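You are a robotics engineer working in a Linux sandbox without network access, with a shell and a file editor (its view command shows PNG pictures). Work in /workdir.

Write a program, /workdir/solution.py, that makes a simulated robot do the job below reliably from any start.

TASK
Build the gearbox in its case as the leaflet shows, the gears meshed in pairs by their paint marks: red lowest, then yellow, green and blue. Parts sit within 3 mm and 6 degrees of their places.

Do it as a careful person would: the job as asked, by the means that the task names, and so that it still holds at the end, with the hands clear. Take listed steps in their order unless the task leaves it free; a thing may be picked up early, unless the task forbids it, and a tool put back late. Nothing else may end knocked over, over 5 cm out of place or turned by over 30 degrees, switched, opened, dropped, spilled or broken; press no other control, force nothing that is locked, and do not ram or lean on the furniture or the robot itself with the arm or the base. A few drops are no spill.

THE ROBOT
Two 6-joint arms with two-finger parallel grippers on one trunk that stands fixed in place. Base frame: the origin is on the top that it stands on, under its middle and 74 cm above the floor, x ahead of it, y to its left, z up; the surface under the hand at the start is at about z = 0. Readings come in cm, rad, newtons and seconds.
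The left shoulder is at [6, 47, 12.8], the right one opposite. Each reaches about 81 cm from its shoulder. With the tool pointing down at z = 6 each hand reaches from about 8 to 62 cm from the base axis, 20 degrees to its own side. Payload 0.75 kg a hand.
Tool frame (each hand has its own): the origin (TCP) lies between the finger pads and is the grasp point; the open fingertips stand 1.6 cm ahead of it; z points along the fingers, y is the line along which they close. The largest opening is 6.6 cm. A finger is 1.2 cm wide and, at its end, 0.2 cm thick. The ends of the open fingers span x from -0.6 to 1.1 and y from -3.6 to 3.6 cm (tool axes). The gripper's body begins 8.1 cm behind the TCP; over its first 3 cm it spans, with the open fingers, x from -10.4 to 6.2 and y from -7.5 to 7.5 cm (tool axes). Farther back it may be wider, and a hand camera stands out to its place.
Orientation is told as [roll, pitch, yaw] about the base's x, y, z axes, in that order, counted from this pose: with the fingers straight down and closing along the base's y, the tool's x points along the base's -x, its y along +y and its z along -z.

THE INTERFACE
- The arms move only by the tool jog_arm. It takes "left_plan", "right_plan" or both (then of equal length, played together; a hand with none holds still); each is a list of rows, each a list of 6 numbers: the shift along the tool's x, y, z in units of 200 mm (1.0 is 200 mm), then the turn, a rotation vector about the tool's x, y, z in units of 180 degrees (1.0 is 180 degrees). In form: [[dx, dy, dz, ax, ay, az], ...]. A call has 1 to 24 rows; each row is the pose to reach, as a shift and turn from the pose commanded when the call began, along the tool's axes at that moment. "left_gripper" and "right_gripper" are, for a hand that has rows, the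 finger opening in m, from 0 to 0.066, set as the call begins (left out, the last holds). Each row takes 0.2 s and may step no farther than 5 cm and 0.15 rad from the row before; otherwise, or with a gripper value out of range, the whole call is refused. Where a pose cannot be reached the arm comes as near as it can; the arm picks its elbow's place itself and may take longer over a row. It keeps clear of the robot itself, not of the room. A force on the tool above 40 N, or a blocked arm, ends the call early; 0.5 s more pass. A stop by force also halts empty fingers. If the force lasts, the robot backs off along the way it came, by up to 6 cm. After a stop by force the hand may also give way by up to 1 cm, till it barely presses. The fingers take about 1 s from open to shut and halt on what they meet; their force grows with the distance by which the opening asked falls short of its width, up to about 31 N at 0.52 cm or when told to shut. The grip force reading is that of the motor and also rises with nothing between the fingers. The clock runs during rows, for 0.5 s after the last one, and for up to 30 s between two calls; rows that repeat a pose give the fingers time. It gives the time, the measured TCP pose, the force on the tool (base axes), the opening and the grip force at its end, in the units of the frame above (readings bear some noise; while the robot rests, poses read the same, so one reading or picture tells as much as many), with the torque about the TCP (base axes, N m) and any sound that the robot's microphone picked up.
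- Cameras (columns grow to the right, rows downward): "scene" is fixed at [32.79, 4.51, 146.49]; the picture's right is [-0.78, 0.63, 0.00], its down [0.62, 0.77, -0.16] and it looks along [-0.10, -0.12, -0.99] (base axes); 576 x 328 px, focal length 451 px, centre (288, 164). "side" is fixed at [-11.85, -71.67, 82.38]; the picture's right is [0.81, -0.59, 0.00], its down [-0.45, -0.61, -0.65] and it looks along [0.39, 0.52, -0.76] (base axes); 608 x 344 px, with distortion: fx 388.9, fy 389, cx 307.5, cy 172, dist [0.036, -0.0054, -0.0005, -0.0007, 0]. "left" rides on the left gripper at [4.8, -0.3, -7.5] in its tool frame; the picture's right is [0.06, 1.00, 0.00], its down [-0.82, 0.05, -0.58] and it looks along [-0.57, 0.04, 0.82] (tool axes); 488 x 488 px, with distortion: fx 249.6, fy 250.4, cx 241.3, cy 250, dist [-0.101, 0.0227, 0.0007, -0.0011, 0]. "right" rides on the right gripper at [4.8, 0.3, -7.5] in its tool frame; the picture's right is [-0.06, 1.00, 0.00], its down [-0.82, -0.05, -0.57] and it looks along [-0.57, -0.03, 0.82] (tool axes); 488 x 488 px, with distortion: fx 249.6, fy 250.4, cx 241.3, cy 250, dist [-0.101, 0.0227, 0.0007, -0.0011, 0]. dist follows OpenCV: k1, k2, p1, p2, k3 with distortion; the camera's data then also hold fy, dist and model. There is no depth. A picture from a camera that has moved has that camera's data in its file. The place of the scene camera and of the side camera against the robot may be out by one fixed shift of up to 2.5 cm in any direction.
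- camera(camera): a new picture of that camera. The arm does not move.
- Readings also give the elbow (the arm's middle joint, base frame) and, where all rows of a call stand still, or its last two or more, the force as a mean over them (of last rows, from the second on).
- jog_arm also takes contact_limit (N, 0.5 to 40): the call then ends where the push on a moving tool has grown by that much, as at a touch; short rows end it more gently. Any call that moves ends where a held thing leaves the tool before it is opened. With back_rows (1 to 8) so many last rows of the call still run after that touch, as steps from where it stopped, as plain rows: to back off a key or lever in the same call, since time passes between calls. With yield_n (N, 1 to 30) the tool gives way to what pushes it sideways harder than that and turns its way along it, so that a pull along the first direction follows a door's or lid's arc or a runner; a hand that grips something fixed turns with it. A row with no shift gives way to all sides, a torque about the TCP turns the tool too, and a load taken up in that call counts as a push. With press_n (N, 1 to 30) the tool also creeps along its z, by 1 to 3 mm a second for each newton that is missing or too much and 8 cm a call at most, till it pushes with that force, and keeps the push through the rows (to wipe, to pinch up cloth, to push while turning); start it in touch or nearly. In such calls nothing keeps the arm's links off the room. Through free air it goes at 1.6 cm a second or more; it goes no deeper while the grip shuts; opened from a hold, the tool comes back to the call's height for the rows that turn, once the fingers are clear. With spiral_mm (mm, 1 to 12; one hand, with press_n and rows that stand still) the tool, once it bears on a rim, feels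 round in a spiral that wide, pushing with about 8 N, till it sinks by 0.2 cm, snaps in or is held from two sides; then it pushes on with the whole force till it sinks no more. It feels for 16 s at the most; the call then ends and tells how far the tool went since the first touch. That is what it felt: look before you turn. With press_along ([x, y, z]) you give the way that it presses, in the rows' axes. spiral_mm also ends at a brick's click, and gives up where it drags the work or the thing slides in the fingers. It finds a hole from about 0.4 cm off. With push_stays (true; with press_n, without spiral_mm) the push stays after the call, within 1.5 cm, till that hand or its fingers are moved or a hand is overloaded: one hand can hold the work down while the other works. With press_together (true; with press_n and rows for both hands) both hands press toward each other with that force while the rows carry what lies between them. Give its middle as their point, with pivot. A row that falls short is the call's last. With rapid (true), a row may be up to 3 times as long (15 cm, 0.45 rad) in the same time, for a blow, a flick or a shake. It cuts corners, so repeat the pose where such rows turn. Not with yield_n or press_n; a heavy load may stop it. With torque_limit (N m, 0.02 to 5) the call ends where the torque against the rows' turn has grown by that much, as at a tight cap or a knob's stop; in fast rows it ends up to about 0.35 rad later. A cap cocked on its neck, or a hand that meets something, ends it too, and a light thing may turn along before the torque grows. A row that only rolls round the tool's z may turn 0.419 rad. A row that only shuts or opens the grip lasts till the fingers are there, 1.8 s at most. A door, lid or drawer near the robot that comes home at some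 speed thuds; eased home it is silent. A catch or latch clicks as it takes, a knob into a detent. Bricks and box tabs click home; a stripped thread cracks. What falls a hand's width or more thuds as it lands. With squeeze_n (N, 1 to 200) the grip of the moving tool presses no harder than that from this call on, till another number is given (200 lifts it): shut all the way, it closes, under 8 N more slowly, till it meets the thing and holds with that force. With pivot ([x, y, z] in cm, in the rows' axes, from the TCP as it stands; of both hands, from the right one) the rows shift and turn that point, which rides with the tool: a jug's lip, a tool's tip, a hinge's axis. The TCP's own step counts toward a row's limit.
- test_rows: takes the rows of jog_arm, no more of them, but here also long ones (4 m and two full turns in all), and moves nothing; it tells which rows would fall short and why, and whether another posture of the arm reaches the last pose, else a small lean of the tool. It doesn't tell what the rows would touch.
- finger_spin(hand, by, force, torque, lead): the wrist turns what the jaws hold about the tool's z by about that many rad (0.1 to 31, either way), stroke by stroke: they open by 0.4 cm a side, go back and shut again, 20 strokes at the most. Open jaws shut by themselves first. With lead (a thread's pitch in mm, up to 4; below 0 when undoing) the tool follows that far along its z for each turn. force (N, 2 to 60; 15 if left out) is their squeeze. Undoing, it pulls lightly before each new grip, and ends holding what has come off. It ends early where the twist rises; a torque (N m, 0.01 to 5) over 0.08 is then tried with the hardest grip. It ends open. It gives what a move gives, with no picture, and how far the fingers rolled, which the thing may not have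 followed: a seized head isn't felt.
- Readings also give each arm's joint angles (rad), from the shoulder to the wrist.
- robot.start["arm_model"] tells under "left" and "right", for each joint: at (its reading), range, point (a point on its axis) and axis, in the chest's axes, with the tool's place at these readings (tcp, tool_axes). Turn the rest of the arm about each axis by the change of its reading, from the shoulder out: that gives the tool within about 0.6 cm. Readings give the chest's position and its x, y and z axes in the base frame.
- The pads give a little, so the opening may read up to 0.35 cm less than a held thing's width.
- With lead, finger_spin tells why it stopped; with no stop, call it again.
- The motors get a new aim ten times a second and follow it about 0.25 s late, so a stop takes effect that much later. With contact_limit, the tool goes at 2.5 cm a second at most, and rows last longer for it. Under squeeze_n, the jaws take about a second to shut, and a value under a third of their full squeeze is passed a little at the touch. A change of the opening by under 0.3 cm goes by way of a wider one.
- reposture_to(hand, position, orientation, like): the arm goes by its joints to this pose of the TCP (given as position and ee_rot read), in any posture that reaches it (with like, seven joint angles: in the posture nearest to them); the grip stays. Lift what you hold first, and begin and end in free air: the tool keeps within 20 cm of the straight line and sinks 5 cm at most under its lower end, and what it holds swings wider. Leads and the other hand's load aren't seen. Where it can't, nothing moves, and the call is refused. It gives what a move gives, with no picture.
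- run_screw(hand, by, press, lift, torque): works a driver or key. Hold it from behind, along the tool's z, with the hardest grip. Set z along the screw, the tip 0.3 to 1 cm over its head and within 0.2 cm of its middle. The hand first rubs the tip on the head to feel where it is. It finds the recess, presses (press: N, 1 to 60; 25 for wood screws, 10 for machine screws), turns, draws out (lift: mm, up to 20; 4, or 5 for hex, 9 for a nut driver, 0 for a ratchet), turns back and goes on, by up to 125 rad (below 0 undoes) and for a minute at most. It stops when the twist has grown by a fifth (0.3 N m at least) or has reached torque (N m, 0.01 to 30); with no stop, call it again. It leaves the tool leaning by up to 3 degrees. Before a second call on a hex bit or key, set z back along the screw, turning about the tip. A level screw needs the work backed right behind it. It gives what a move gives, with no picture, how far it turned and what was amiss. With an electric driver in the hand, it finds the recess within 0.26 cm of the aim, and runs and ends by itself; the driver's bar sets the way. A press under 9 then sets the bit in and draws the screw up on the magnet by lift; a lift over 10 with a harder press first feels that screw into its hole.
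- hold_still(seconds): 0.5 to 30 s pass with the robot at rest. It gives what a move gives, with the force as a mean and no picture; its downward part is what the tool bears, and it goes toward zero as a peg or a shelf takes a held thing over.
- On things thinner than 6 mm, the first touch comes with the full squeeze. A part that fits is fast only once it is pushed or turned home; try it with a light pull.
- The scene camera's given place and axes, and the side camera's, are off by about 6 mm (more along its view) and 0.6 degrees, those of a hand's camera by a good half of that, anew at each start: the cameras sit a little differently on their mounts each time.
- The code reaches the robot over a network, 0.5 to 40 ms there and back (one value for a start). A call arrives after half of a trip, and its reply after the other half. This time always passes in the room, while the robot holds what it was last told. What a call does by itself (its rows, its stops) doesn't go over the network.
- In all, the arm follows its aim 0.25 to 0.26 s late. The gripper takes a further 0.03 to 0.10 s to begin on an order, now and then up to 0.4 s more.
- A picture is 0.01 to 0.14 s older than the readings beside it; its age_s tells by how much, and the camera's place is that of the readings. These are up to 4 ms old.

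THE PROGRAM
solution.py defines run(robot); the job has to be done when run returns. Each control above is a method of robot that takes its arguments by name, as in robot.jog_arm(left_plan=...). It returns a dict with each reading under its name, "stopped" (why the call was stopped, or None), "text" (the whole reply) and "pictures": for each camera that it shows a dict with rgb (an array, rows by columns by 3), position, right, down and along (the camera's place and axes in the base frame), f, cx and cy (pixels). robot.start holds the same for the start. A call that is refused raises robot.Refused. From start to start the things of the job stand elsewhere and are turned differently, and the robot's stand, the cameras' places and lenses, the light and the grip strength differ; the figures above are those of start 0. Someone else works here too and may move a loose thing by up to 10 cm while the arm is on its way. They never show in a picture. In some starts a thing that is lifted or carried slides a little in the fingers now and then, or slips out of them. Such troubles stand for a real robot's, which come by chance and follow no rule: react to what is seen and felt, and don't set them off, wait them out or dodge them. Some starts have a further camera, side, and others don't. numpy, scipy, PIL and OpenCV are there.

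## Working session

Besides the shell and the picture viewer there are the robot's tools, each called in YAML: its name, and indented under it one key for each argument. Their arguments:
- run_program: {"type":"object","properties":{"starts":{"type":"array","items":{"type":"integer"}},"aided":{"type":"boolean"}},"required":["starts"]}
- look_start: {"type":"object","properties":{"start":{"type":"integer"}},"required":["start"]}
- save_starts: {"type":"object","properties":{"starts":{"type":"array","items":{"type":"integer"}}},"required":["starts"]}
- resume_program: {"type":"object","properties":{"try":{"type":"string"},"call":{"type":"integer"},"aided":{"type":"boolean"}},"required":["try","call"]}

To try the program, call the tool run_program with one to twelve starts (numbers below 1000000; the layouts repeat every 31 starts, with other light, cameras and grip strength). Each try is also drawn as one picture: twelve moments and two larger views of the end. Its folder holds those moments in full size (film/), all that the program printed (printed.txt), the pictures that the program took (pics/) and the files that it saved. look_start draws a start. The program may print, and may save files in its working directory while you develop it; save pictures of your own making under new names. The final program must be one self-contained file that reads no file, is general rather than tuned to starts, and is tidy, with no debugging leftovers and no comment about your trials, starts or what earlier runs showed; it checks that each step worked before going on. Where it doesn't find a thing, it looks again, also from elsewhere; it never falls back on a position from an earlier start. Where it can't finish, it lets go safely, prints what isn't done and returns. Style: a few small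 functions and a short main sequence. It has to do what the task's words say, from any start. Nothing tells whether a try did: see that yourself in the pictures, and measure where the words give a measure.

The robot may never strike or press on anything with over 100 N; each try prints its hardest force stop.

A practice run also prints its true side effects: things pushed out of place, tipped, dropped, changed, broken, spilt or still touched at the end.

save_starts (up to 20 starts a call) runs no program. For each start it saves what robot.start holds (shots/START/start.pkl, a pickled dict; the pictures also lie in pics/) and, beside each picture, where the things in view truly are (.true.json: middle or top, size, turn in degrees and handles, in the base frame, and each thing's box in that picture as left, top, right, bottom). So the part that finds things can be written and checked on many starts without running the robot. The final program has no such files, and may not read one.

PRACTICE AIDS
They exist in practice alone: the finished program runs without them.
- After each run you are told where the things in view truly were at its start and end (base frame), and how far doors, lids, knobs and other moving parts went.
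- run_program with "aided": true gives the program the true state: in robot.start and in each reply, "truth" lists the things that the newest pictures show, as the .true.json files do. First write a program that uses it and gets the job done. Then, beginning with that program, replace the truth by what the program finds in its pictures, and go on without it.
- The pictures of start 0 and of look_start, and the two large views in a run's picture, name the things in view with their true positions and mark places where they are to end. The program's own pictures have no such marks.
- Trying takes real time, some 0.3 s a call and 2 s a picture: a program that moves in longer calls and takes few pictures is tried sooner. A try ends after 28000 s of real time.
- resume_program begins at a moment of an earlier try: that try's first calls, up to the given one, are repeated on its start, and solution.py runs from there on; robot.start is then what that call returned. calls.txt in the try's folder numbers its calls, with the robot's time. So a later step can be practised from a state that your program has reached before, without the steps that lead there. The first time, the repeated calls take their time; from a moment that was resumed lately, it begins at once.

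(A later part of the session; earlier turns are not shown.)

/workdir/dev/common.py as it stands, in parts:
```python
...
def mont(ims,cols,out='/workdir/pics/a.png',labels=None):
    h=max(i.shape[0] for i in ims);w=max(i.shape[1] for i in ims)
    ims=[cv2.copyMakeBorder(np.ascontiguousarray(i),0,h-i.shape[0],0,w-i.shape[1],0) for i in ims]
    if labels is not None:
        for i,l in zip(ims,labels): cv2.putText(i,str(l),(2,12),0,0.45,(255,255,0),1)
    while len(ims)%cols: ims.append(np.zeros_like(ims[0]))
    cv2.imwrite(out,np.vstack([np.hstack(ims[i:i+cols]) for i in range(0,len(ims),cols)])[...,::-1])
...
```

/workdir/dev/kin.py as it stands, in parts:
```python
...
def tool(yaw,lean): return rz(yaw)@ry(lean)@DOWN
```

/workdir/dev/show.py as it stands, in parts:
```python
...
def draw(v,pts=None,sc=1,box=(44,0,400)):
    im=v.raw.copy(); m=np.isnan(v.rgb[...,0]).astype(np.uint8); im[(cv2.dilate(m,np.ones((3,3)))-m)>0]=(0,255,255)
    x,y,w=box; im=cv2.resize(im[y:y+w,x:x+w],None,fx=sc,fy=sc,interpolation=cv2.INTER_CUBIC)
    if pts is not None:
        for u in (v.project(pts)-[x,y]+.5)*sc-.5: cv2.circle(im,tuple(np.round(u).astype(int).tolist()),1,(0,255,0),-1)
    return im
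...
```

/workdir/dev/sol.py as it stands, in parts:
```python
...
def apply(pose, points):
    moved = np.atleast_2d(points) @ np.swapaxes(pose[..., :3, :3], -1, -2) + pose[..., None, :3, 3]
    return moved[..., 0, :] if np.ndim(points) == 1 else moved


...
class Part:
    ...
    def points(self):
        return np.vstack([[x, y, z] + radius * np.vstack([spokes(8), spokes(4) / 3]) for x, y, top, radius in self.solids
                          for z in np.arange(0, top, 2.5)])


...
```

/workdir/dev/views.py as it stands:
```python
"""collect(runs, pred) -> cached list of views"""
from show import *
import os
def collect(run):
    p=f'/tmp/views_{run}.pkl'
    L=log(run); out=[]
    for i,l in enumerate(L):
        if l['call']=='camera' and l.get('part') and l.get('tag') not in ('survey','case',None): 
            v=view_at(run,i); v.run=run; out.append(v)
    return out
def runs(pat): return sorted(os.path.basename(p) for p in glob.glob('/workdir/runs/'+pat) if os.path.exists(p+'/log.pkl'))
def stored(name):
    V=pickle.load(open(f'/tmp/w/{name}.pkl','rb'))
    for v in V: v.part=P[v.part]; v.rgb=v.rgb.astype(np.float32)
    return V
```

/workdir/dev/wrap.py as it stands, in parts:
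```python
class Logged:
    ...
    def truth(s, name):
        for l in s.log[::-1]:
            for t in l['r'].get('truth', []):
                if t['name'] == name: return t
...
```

View /workdir/start0/pics/000_side.png

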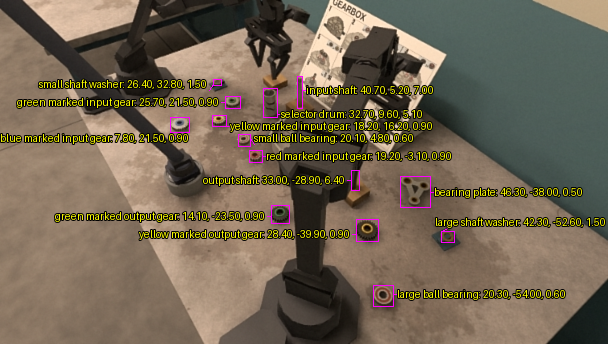

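```bash
cd /workdir/dev; ls /tmp/w; cat > x1.py <<'E'
from views import *
V=stored('tall')
print(len(V))
W=[v for v in V if v.tag in('fit',)]
for k,v in enumerate(W):
    t=v.truth[v.part.name]
    print(k,v.run,v.i,v.part.name,round(np.arcsin(v.arm.held[0,2]),2),t['centre'],t['tilt'],t['foot_top_z'])
print(W[0].truth[W[0].part.name])
sel=W[::4][:12]
mont([draw(v,S.apply(v.tool@v.arm.held,v.part.points())) for v in sel],4,labels=[f'{v.run} {v.i}' for v in sel])
E
python3 x1.py
```

```text
cal_013_start0.pkl
cal_013_start12.pkl
cal_013_start14.pkl
cal_013_start16.pkl
cal_013_start2.pkl
cal_013_start20.pkl
cal_013_start23.pkl
cal_013_start26.pkl
cal_013_start29.pkl
cal_013_start30.pkl
cal_013_start5.pkl
cal_013_start8.pkl
cal_014_start31.pkl
cal_014_start32.pkl
cal_014_start34.pkl
cal_014_start38.pkl
cal_014_start39.pkl
cal_014_start45.pkl
cal_014_start47.pkl
cal_014_start50.pkl
cal_014_start52.pkl
cal_014_start57.pkl
cal_014_start59.pkl
cal_014_start61.pkl
found_007_start21.pkl
found_007_start24.pkl
found_007_start28.pkl
found_007_start3.pkl
found_013_start0.pkl
found_013_start12.pkl
found_013_start14.pkl
found_013_start16.pkl
found_013_start2.pkl
found_013_start20.pkl
found_013_start23.pkl
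found_013_start26.pkl
found_013_start29.pkl
found_013_start30.pkl
found_013_start5.pkl
found_013_start8.pkl
found_014_start31.pkl
found_014_start32.pkl
found_014_start34.pkl
found_014_start38.pkl
found_014_start39.pkl
found_014_start45.pkl
found_014_start47.pkl
found_014_start50.pkl
found_014_start52.pkl
found_014_start57.pkl
found_014_start59.pkl
found_014_start61.pkl
log.pkl
o0
o1
out.txt
tall.pkl
tips.pkl
wp.pkl
303
0 018_start32 175 output shaft -0.3 [36.8, 2.8, 12.9] 1 [6.9, 18.9]
1 018_start32 204 input shaft -0.1 [36.9, 7.0, 13.6] 1 [7.0, 20.2]
2 018_start34 169 output shaft -0.6 [41.5, 7.5, 13.0] 1 [7.0, 19.0]
3 018_start34 183 output shaft -0.6 [41.4, 7.4, 12.0] 1 [6.0, 18.0]
4 018_start34 197 output shaft -0.6 [42.0, 7.2, 11.6] 1 [5.6, 17.7]
5 018_start34 230 input shaft -0.1 [42.2, 12.4, 13.8] 1 [7.2, 20.4]
6 018_start38 172 output shaft -0.3 [36.9, 3.2, 12.4] 2 [6.4, 18.5]
7 018_start38 187 output shaft -0.3 [37.4, 2.9, 11.9] 2 [5.9, 18.0]
8 018_start38 199 output shaft -0.3 [37.3, 3.0, 12.2] 3 [6.2, 18.3]
9 018_start38 210 output shaft -0.3 [37.3, 3.3, 12.0] 2 [5.9, 18.0]
10 018_start38 221 output shaft -0.3 [36.9, 3.3, 12.1] 0 [6.1, 18.1]
11 018_start38 250 input shaft -0.1 [37.1, 7.1, 14.3] 0 [7.7, 20.9]
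12 018_start39 168 output shaft -0.3 [41.9, -1.9, 12.9] 1 [6.9, 19.0]
13 018_start39 178 output shaft -0.3 [42.1, -2.1, 12.1] 3 [6.0, 18.2]
14 018_start39 189 output shaft -0.3 [42.3, -2.0, 11.6] 2 [5.6, 17.7]
15 018_start39 203 output shaft -0.3 [42.5, -1.9, 12.1] 2 [6.0, 18.1]
16 018_start39 213 output shaft -0.3 [42.2, -2.0, 11.9] 2 [5.9, 18.0]
17 018_start39 249 input shaft -0.3 [42.2, 2.3, 13.6] 1 [7.0, 20.2]
18 018_start45 186 output shaft 0.0 [37.0, -12.1, 13.4] 1 [7.4, 19.4]
19 018_start45 222 input shaft -0.51 [37.1, -7.9, 15.3] 1 [8.7, 21.9]
20 018_start47 352 output shaft -0.3 [42.1, -2.0, 12.8] 1 [6.8, 18.9]
21 018_start47 381 input shaft -0.3 [42.0, 2.5, 14.9] 1 [8.3, 21.6]
22 018_start50 171 output shaft -0.1 [31.8, -2.3, 14.3] 0 [8.3, 20.3]
23 018_start50 203 input shaft -0.1 [32.2, 2.0, 13.7] 1 [7.0, 20.3]
24 018_start61 169 output shaft 0.0 [27.0, -1.8, 13.0] 1 [7.0, 19.0]
25 018_start61 182 output shaft 0.0 [27.0, -2.1, 11.8] 1 [5.8, 17.8]
26 018_start61 194 output shaft 0.0 [27.5, -2.0, 12.0] 4 [5.9, 18.1]
27 018_start61 206 output shaft 0.0 [27.4, -1.8, 12.1] 2 [6.0, 18.1]
28 018_start61 216 output shaft 0.0 [27.0, -1.8, 11.9] 2 [5.9, 17.9]
29 018_start61 227 output shaft 0.0 [26.7, -2.0, 12.1] 2 [6.1, 18.2]
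30 018_start61 259 input shaft -0.1 [26.9, 2.0, 13.6] 1 [7.0, 20.2]
31 019_start31 177 output shaft -0.0 [31.7, -12.3, 13.9] 1 [7.9, 19.9]
32 019_start31 208 input shaft -0.4 [32.2, -7.3, 15.2] 1 [8.6, 21.8]
33 019_start32 174 output shaft -0.3 [36.9, 2.7, 12.8] 1 [6.8, 18.8]
34 019_start32 207 input shaft -0.09 [37.0, 6.9, 14.0] 1 [7.4, 20.6]
35 019_start32 666 selector drum -0.1 [42.0, 6.2, 12.6] 1 [7.4, 17.7]
36 019_start33 175 output shaft -0.2 [32.2, 3.1, 14.4] 1 [8.4, 20.4]
37 019_start33 188 output shaft -0.2 [32.1, 2.9, 11.6] 3 [5.6, 17.7]
38 019_start33 201 output shaft -0.2 [32.1, 3.0, 12.6] 5 [6.5, 18.7]
39 019_start33 212 output shaft -0.2 [32.7, 3.3, 12.2] 10 [6.1, 18.3]
40 019_start33 311 output shaft -0.1 [36.7, -0.4, 4.1] 90 [3.0, 5.3]
41 019_start33 323 output shaft -0.1 [36.7, -0.4, 4.1] 90 [3.0, 5.3]
42 019_start33 334 output shaft -0.1 [36.7, -0.4, 4.1] 90 [3.0, 5.3]
43 019_start33 358 output shaft -0.09 [36.7, -0.4, 4.1] 90 [3.0, 5.3]
44 019_start34 171 output shaft -0.6 [41.5, 7.4, 12.9] 1 [6.9, 18.9]
45 019_start34 205 input shaft -0.1 [42.2, 12.4, 14.0] 1 [7.3, 20.6]
46 019_start35 260 output shaft -0.0 [32.3, -7.2, 13.8] 1 [7.8, 19.8]
47 019_start35 292 input shaft -0.3 [32.3, -2.6, 11.8] 0 [5.2, 18.4]
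48 019_start35 307 input shaft -0.3 [31.9, -2.6, 8.4] 2 [1.8, 15.1]
49 019_start35 319 input shaft -0.3 [32.2, -3.1, 11.8] 4 [5.1, 18.4]
50 019_start35 331 input shaft -0.3 [32.2, -2.9, 11.8] 2 [5.1, 18.4]
51 019_start35 343 input shaft -0.3 [32.1, -2.8, 11.8] 4 [5.1, 18.4]
52 019_start35 355 input shaft -0.3 [32.0, -3.0, 11.8] 4 [5.1, 18.4]
53 019_start37 168 output shaft -0.3 [36.9, 3.0, 12.7] 1 [6.7, 18.7]
54 019_start37 181 output shaft -0.3 [37.1, 2.9, 12.3] 2 [6.2, 18.3]
55 019_start37 210 input shaft -0.1 [37.1, 7.2, 12.5] 1 [5.8, 19.1]
56 019_start37 225 input shaft -0.1 [36.9, 7.3, 11.1] 1 [4.5, 17.7]
57 019_start37 241 input shaft -0.1 [36.9, 7.2, 11.2] 0 [4.6, 17.8]
58 019_start37 252 input shaft -0.1 [37.3, 7.2, 11.8] 3 [5.2, 18.4]
59 019_start37 262 input shaft -0.1 [37.0, 7.4, 11.8] 5 [5.1, 18.4]
60 019_start37 272 input shaft -0.1 [36.9, 7.0, 11.8] 6 [5.1, 18.5]
61 019_start38 174 output shaft -0.31 [36.9, 3.3, 12.5] 1 [6.5, 18.5]
62 019_start38 205 input shaft -0.1 [37.1, 7.1, 14.0] 1 [7.4, 20.6]
63 019_start38 554 selector drum 0.5 [42.5, 5.9, 12.7] 0 [7.5, 17.8]
64 019_start39 178 output shaft -0.3 [42.3, -2.0, 13.1] 1 [7.1, 19.2]
65 019_start39 189 output shaft -0.3 [42.0, -2.2, 11.7] 2 [5.7, 17.7]
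66 019_start39 200 output shaft -0.3 [42.1, -2.1, 11.6] 2 [5.5, 17.6]
67 019_start39 212 output shaft -0.3 [42.2, -1.9, 12.0] 3 [6.0, 18.1]
68 019_start39 226 output shaft -0.3 [41.9, -1.8, 12.2] 3 [6.1, 18.3]
69 019_start39 238 output shaft -0.3 [41.9, -2.1, 11.7] 3 [5.7, 17.8]
70 019_start47 172 output shaft -0.3 [41.9, -1.8, 12.9] 1 [6.9, 18.9]
71 019_start47 210 input shaft -0.3 [42.2, 2.4, 13.5] 1 [6.9, 20.1]
72 019_start47 571 selector drum -0.5 [47.1, 1.0, 11.6] 1 [6.5, 16.7]
73 019_start47 583 selector drum -0.5 [47.6, 0.9, 9.6] 1 [4.4, 14.7]
74 019_start47 595 selector drum -0.5 [48.1, 1.2, 9.8] 7 [4.5, 15.1]
75 019_start47 610 selector drum -0.5 [48.5, 1.3, 9.0] 17 [3.5, 14.5]
76 019_start47 623 selector drum -0.5 [48.3, 1.9, 8.8] 18 [3.3, 14.4]
77 019_start47 635 selector drum -0.5 [48.3, 1.1, 9.1] 20 [3.6, 14.6]
78 019_start50 180 output shaft -0.1 [31.7, -2.3, 13.9] 0 [7.9, 19.9]
79 019_start50 215 input shaft -0.1 [32.4, 2.1, 13.6] 1 [7.0, 20.2]
80 019_start50 633 selector drum -0.1 [37.1, 0.9, 12.5] 0 [7.4, 17.6]
81 019_start61 175 output shaft 0.0 [26.7, -1.8, 13.5] 1 [7.5, 19.5]
82 019_start61 209 input shaft -0.09 [27.1, 2.1, 13.8] 1 [7.2, 20.5]
{'name': 'output shaft', 'centre': [36.8, 2.8, 12.9], 'size': [1.7, 1.7, 12.0], 'yaw': -61.0, 'tilt': 1, 'foot_top_z': [6.9, 18.9]}
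```

View /workdir/pics/a.png

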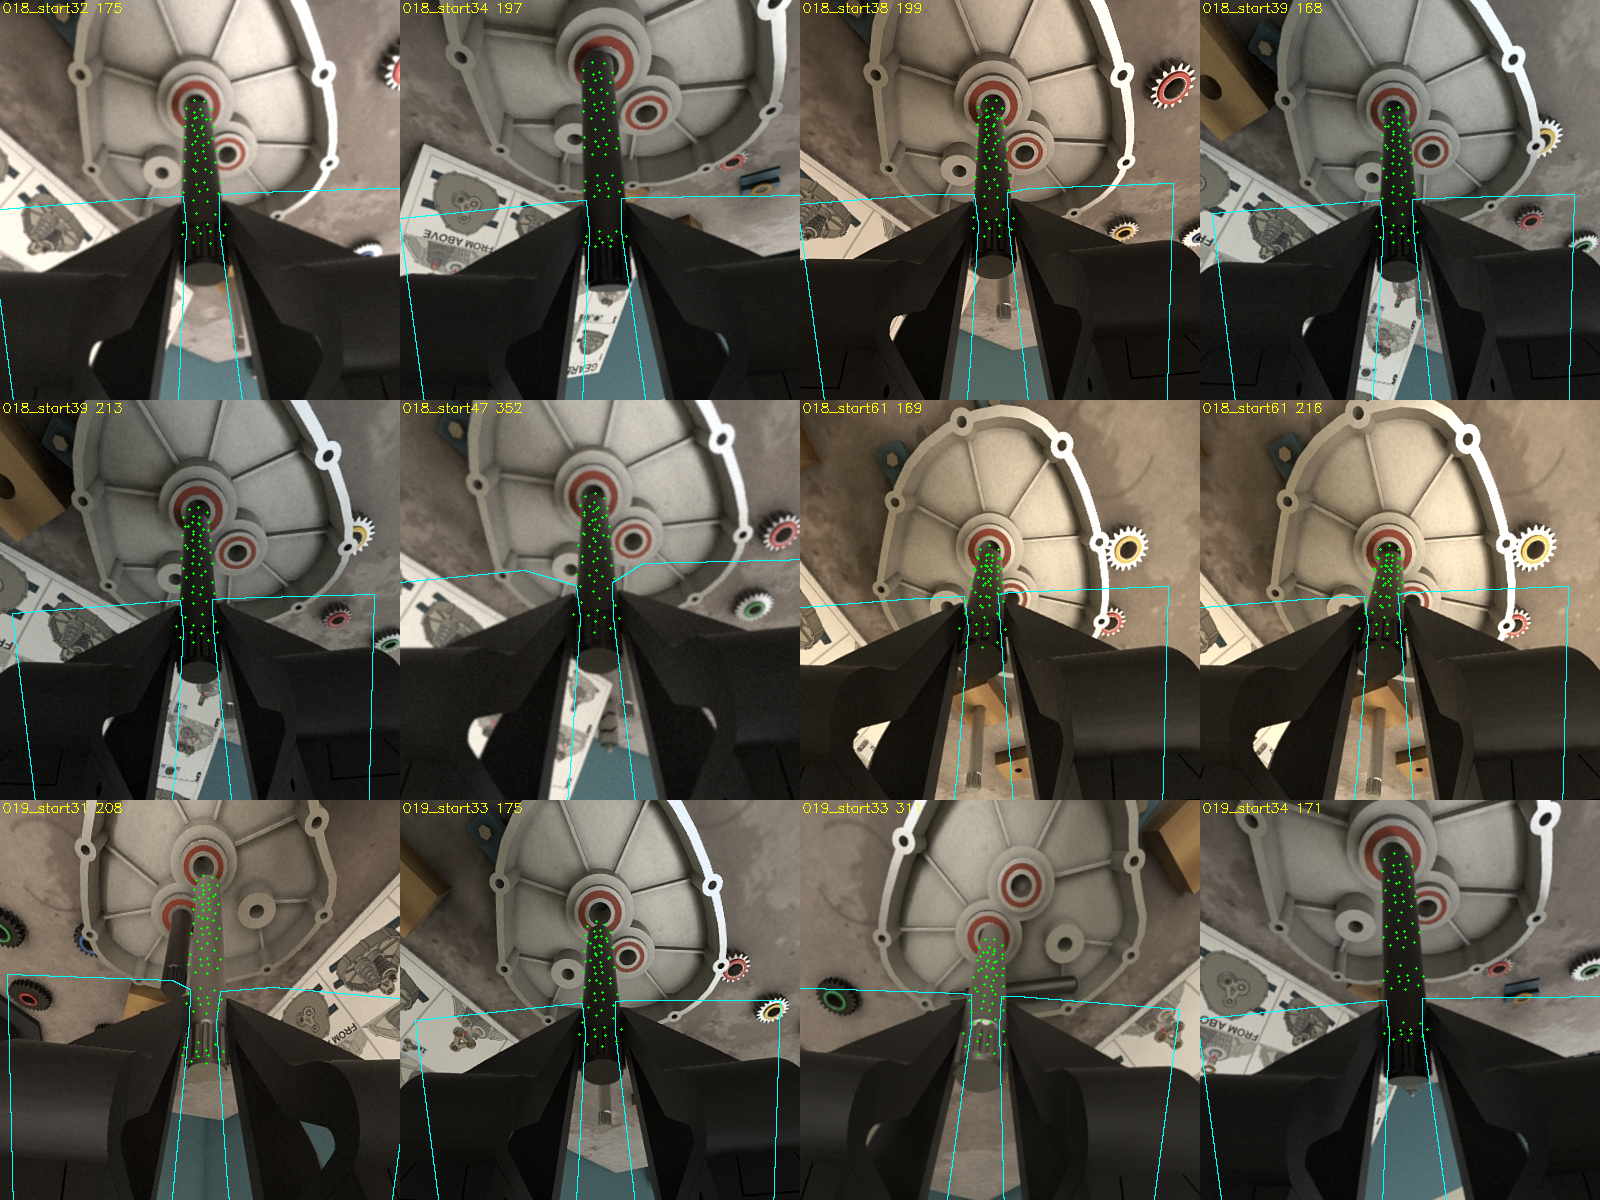

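```bash
cd /workdir/dev; python3 slide.py 019 0.6 2>&1 | cut -c1-170; python3 slide.py 018 0.6 | cut -c1-170
```

```text
019_start31 grip 31.8 holds 8
   354(+12) red marked output ge rows 8 d [-2.7 -0.1  6.6] tilt 1>0 foot 5.2 w 4.03 row 7 (right hand): the held thing left the t
019_start32 grip 32.9 holds 16
   378(+3) green marked input g rows 19 d [ 0.4  0.7 -0. ] tilt 1>1 foot 17.4 w 4.68 
   507(+3) small shaft washer rows 21 d [0.4 0.6 0.1] tilt 1>1 foot 17.7 w 2.55 
   509(+5) small shaft washer rows 4 d [ 0. -0. -0.] tilt 1>13 foot 16.1 w 2.55 
   636(+3) large shaft washer rows 21 d [ 0.1  0.8 -0. ] tilt 1>1 foot 16.4 w 2.76 
   694(+3) bearing plate rows 24 d [-0.4 -0.6  0.3] tilt 2>11 foot 11.8 w 3.24 
   695(+4) bearing plate rows 5 d [-0.2  0.  -0. ] tilt 11>3 foot 15.8 w 3.24 
019_start33 grip 32.9 holds 5
   309(+2) output shaft rows 5 d [-0.2 -0.   2.6] tilt 90>90 foot 3.0 w 1.43 
   310(+3) output shaft rows 15 d [ 2.1 20.6  4.9] tilt 90>90 foot 3.0 w 1.43 
   312(+5) output shaft rows 2 d [-0.3 -0.  -1.8] tilt 90>90 foot 3.0 w 1.43 
   322(+15) output shaft rows 1 d [-0.5  0.1  0.5] tilt 90>90 foot 3.0 w 1.41 
   324(+17) output shaft rows 1 d [0.2 0.  0.9] tilt 90>90 foot 3.0 w 1.41 
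   333(+26) output shaft rows 1 d [-0.6 -0.   0.2] tilt 90>90 foot 3.0 w 1.41 
   335(+28) output shaft rows 1 d [ 0.1 -0.1  1.2] tilt 90>90 foot 3.0 w 1.41 
019_start34 grip 30.9 holds 16
   347(+3) red marked output ge rows 24 d [ 0.1 -1.   0.1] tilt 1>7 foot 16.5 w 5.88 
   348(+4) red marked output ge rows 6 d [-0.2 -0.   0. ] tilt 7>2 foot 15.7 w 5.88 
   383(+3) yellow marked output rows 20 d [-0.3 -0.5 -0.2] tilt 2>1 foot 16.0 w 5.27 
   417(+2) yellow marked input  rows 5 d [2.7 1.3 3.1] tilt 0>3 foot -0.1 w 2.35 
   418(+3) yellow marked input  rows 19 d [ 0.7 -0.9  0.5] tilt 3>0 foot 0.0 w 0.0 row 3 (left hand): the held thing left the to
   655(+1) blue marked output g rows 4 d [1.5 0.1 3.3] tilt 0>0 foot 10.3 w 0.0 row 4 (left hand): the held thing left the to
019_start35 grip 33.0 holds 5
   145(+3) large ball bearing rows 24 d [0.1 0.7 3.8] tilt 1>0 foot 0.0 w 0.0 row 1 (right hand): the held thing left the t
   290(+2) input shaft rows 5 d [ 0.5 -0.   1.4] tilt 0>0 foot 1.4 w 1.41 
   306(+18) input shaft rows 3 d [-0.6  0.   0.2] tilt 0>2 foot 1.8 w 1.43 
019_start37 grip 28.0 holds 4
   208(+2) input shaft rows 5 d [ 0.2 -0.1  1.2] tilt 0>1 foot 1.8 w 1.4 
019_start38 grip 32.9 holds 17
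   306(+3) yellow marked output rows 22 d [ 0.5 -0.2  0.3] tilt 1>1 foot 16.3 w 5.26 
   584(+2) bearing plate rows 24 d [-0.7 -0.1  0.2] tilt 0>35 foot 2.5 w 3.28 
   585(+3) bearing plate rows 24 d [ 0.6 -0.3  0.2] tilt 35>4 foot 8.5 w 3.28 
   670(+3) bearing plate rows 24 d [-0.6  0.2  0.1] tilt 1>2 foot 18.3 w 3.26 
019_start39 grip 32.849999999999994 holds 3
   117(+3) small ball bearing rows 22 d [-0.9 -0.2 -0.2] tilt 0>1 foot 7.5 w 3.34 
019_start45 grip 27.8 holds 3
   152(+3) small ball bearing rows 3 d [0. 0. 0.] tilt 11>2 foot 6.4 w 3.38 
   166(+3) small ball bearing rows 5 d [-3.5 -1.  -0.4] tilt 16>13 foot 3.9 w 0.0 row 5 (left hand): the held thing left the to
019_start47 grip 21.0 holds 15
   351(+3) yellow marked input  rows 19 d [-0.5 -0.1 -0.4] tilt 1>1 foot 16.8 w 4.06 
   477(+3) blue marked input ge rows 24 d [-0.9  0.1 -0.6] tilt 1>1 foot 16.9 w 5.28 
   541(+3) large shaft washer rows 19 d [-0.6 -0.3  0.3] tilt 1>1 foot 16.8 w 2.77 
   570(+3) selector drum rows 21 d [-0.2  0.2  0.9] tilt 2>1 foot 6.5 w 3.7 
   651(+84) selector drum rows 24 d [ 0.2 -0.8  0.2] tilt 16>2 foot 7.4 w 3.7 
   652(+85) selector drum rows 11 d [-0.3 -0.   0.1] tilt 2>15 foot 2.2 w 3.7 
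019_start50 grip 32.9 holds 16
   243(+3) red marked input gea rows 16 d [ 0.1 -0.7 -0. ] tilt 2>1 foot 17.1 w 3.41 
   322(+3) yellow marked output rows 24 d [-0.6  0.5  0.2] tilt 2>1 foot 15.8 w 5.26 
   361(+3) yellow marked input  rows 21 d [-0.9 -0.1  0.2] tilt 1>1 foot 17.8 w 4.04 
   466(+3) blue marked output g rows 16 d [-0.6  0.7  0.2] tilt 1>0 foot 16.9 w 4.04 
   499(+3) blue marked input ge rows 22 d [-0.3 -0.6  0.1] tilt 1>1 foot 17.5 w 5.26 
   565(+3) large shaft washer rows 20 d [-0.5  0.4  0.1] tilt 1>1 foot 16.5 w 2.74 
   583(+21) large shaft washer rows 7 d [-0.1 -0.1 -0.1] tilt 29>9 foot 15.2 w 2.74 
019_start61 grip 32.8 holds 11
   237(+3) red marked input gea rows 22 d [5.1 5.1 5.9] tilt 1>180 foot 0.0 w 0.0 row 7 (left hand): the held thing left the to
   310(+3) red marked input gea rows 24 d [-0.4 -0.1  0.1] tilt 179>170 foot 16.4 w 3.39 
   311(+4) red marked input gea rows 11 d [ 0.1 -0.2  0. ] tilt 170>179 foot 18.0 w 3.39 
   349(+3) red marked output ge rows 24 d [0.5 0.9 0.3] tilt 1>4 foot 17.7 w 5.87 
   471(+1) red marked output ge rows 7 d [-0.8  0.   1.3] tilt 0>0 foot 5.2 w 1.33 row 5 (right hand): the force on the tool pas
018_start32 grip 32.8 holds 11
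   203(+3) input shaft rows 14 d [0.4 0.5 0. ] tilt 2>1 foot 7.0 w 1.41 
   558(+111) yellow marked input  rows 4 d [ 0.  -0.1  0.1] tilt 14>3 foot 15.1 w 4.02 
   570(+123) yellow marked input  rows 24 d [-0.4 -1.   0.1] tilt 3>6 foot 3.2 w 4.02 
   762(+111) yellow marked input  rows 7 d [ 0.  -0.1  0.1] tilt 29>6 foot 15.0 w 4.02 
   777(+126) yellow marked input  rows 24 d [-0.6 -1.   0.1] tilt 56>53 foot 1.2 w 3.93 
   778(+127) yellow marked input  rows 3 d [0.1 0.  0.1] tilt 53>48 foot 0.8 w 3.93 
   969(+109) yellow marked input  rows 7 d [0.  0.  0.1] tilt 28>7 foot 15.1 w 4.02 
018_start34 grip 31.0 holds 5
   261(+7) red marked input gea rows 8 d [ 0.  -4.8 13.4] tilt 1>118 foot 1.7 w 0.0 row 5 (left hand): the held thing left the to
018_start38 grip 33.0 holds 6
   277(+2) red marked input gea rows 5 d [0.2 0.1 1.1] tilt 0>0 foot 0.0 w 0.0 row 4 (left hand): the held thing left the to
   357(+10) red marked input gea rows 8 d [ 4.9 -4.8 10.4] tilt 3>0 foot 2.6 w 0.0 row 4 (left hand): the held thing left the to
018_start39 grip 33.0 holds 9
   114(+3) small ball bearing rows 22 d [-0.7 -0.3 -0.1] tilt 1>1 foot 7.4 w 3.34 
   288(+12) red marked input gea rows 8 d [ 12.9 -36.5   8.1] tilt 8>76 foot -0.3 w 0.0 row 4 (left hand): the held thing left the to
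   363(+2) red marked input gea rows 5 d [ 0.1 -0.2  2.6] tilt 0>29 foot 0.1 w 2.16 
   364(+3) red marked input gea rows 24 d [1.7 0.9 0.3] tilt 29>0 foot 0.0 w 0.0 row 1 (left hand): the held thing left the to
   507(+1) red marked input gea rows 16 d [0.3 2.1 3.3] tilt 2>0 foot 5.2 w 0.0 row 7 (left hand): the held thing left the to
018_start45 grip 28.0 holds 6
   129(+17) small ball bearing rows 2 d [-0.   0.1 -0. ] tilt 4>10 foot 4.5 w 3.38 
   131(+19) small ball bearing rows 4 d [-0.  -0.1  0. ] tilt 10>1 foot 6.6 w 3.38 
   361(+11) red marked input gea rows 8 d [ 1.8  4.9 13.3] tilt 5>0 foot 2.6 w 0.0 row 4 (left hand): the held thing left the to
018_start47 grip 21.0 holds 8
   236(+78) large ball bearing rows 24 d [ 0.8 -0.1 -0.1] tilt 2>3 foot 5.5 w 3.89 
   411(+3) red marked input gea rows 24 d [ 0.  -0.6 -0.1] tilt 4>5 foot 16.1 w 3.17 
   438(+2) red marked input gea rows 8 d [ 1.4 -0.5  4.3] tilt 0>0 foot 5.2 w 0.0 row 7 (left hand): the held thing left the to
018_start50 grip 32.9 holds 9
   233(+3) red marked input gea rows 16 d [ 0.2 -0.8  0.1] tilt 1>1 foot 17.1 w 3.34 
   340(+35) red marked input gea rows 24 d [ 0.8  0.4 -0.3] tilt 0>1 foot 3.1 w 3.18 
   511(+19) red marked input gea rows 24 d [ 1.   0.6 -0.2] tilt 57>58 foot 0.7 w 2.48 
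018_start61 grip 33.0 holds 8
   110(+3) small ball bearing rows 24 d [-0.5  0.4 -0.2] tilt 0>1 foot 10.3 w 3.38 
   356(+2) red marked input gea rows 5 d [0.4 0.1 0.4] tilt 0>34 foot 1.5 w 2.86 
   457(+18) red marked input gea rows 7 d [-0.   0.  -0.1] tilt 26>6 foot 15.6 w 3.44 
   594(+10) red marked input gea rows 8 d [0.2 2.4 9.6] tilt 2>140 foot 3.3 w 0.0 row 3 (left hand): the held thing left the to
```

```bash
cd /workdir/dev; cat > x1.py <<'E'
from views import *
V=stored('tall')
W=[v for v in V if v.tag in('fit',)]
sel=[W[k] for k in (1,5,11,17,19,21,23,30,32,47,55,60,35,63,72,80,73,75)]
ims=[]
for v in sel:
    ims.append(cv2.resize(v.raw[20:330,165:325],None,fx=1.6,fy=1.6,interpolation=cv2.INTER_CUBIC))
mont(ims,6,labels=[f'{v.run} {v.i}' for v in sel])
E
python3 x1.py
```

```text
(no output)
```

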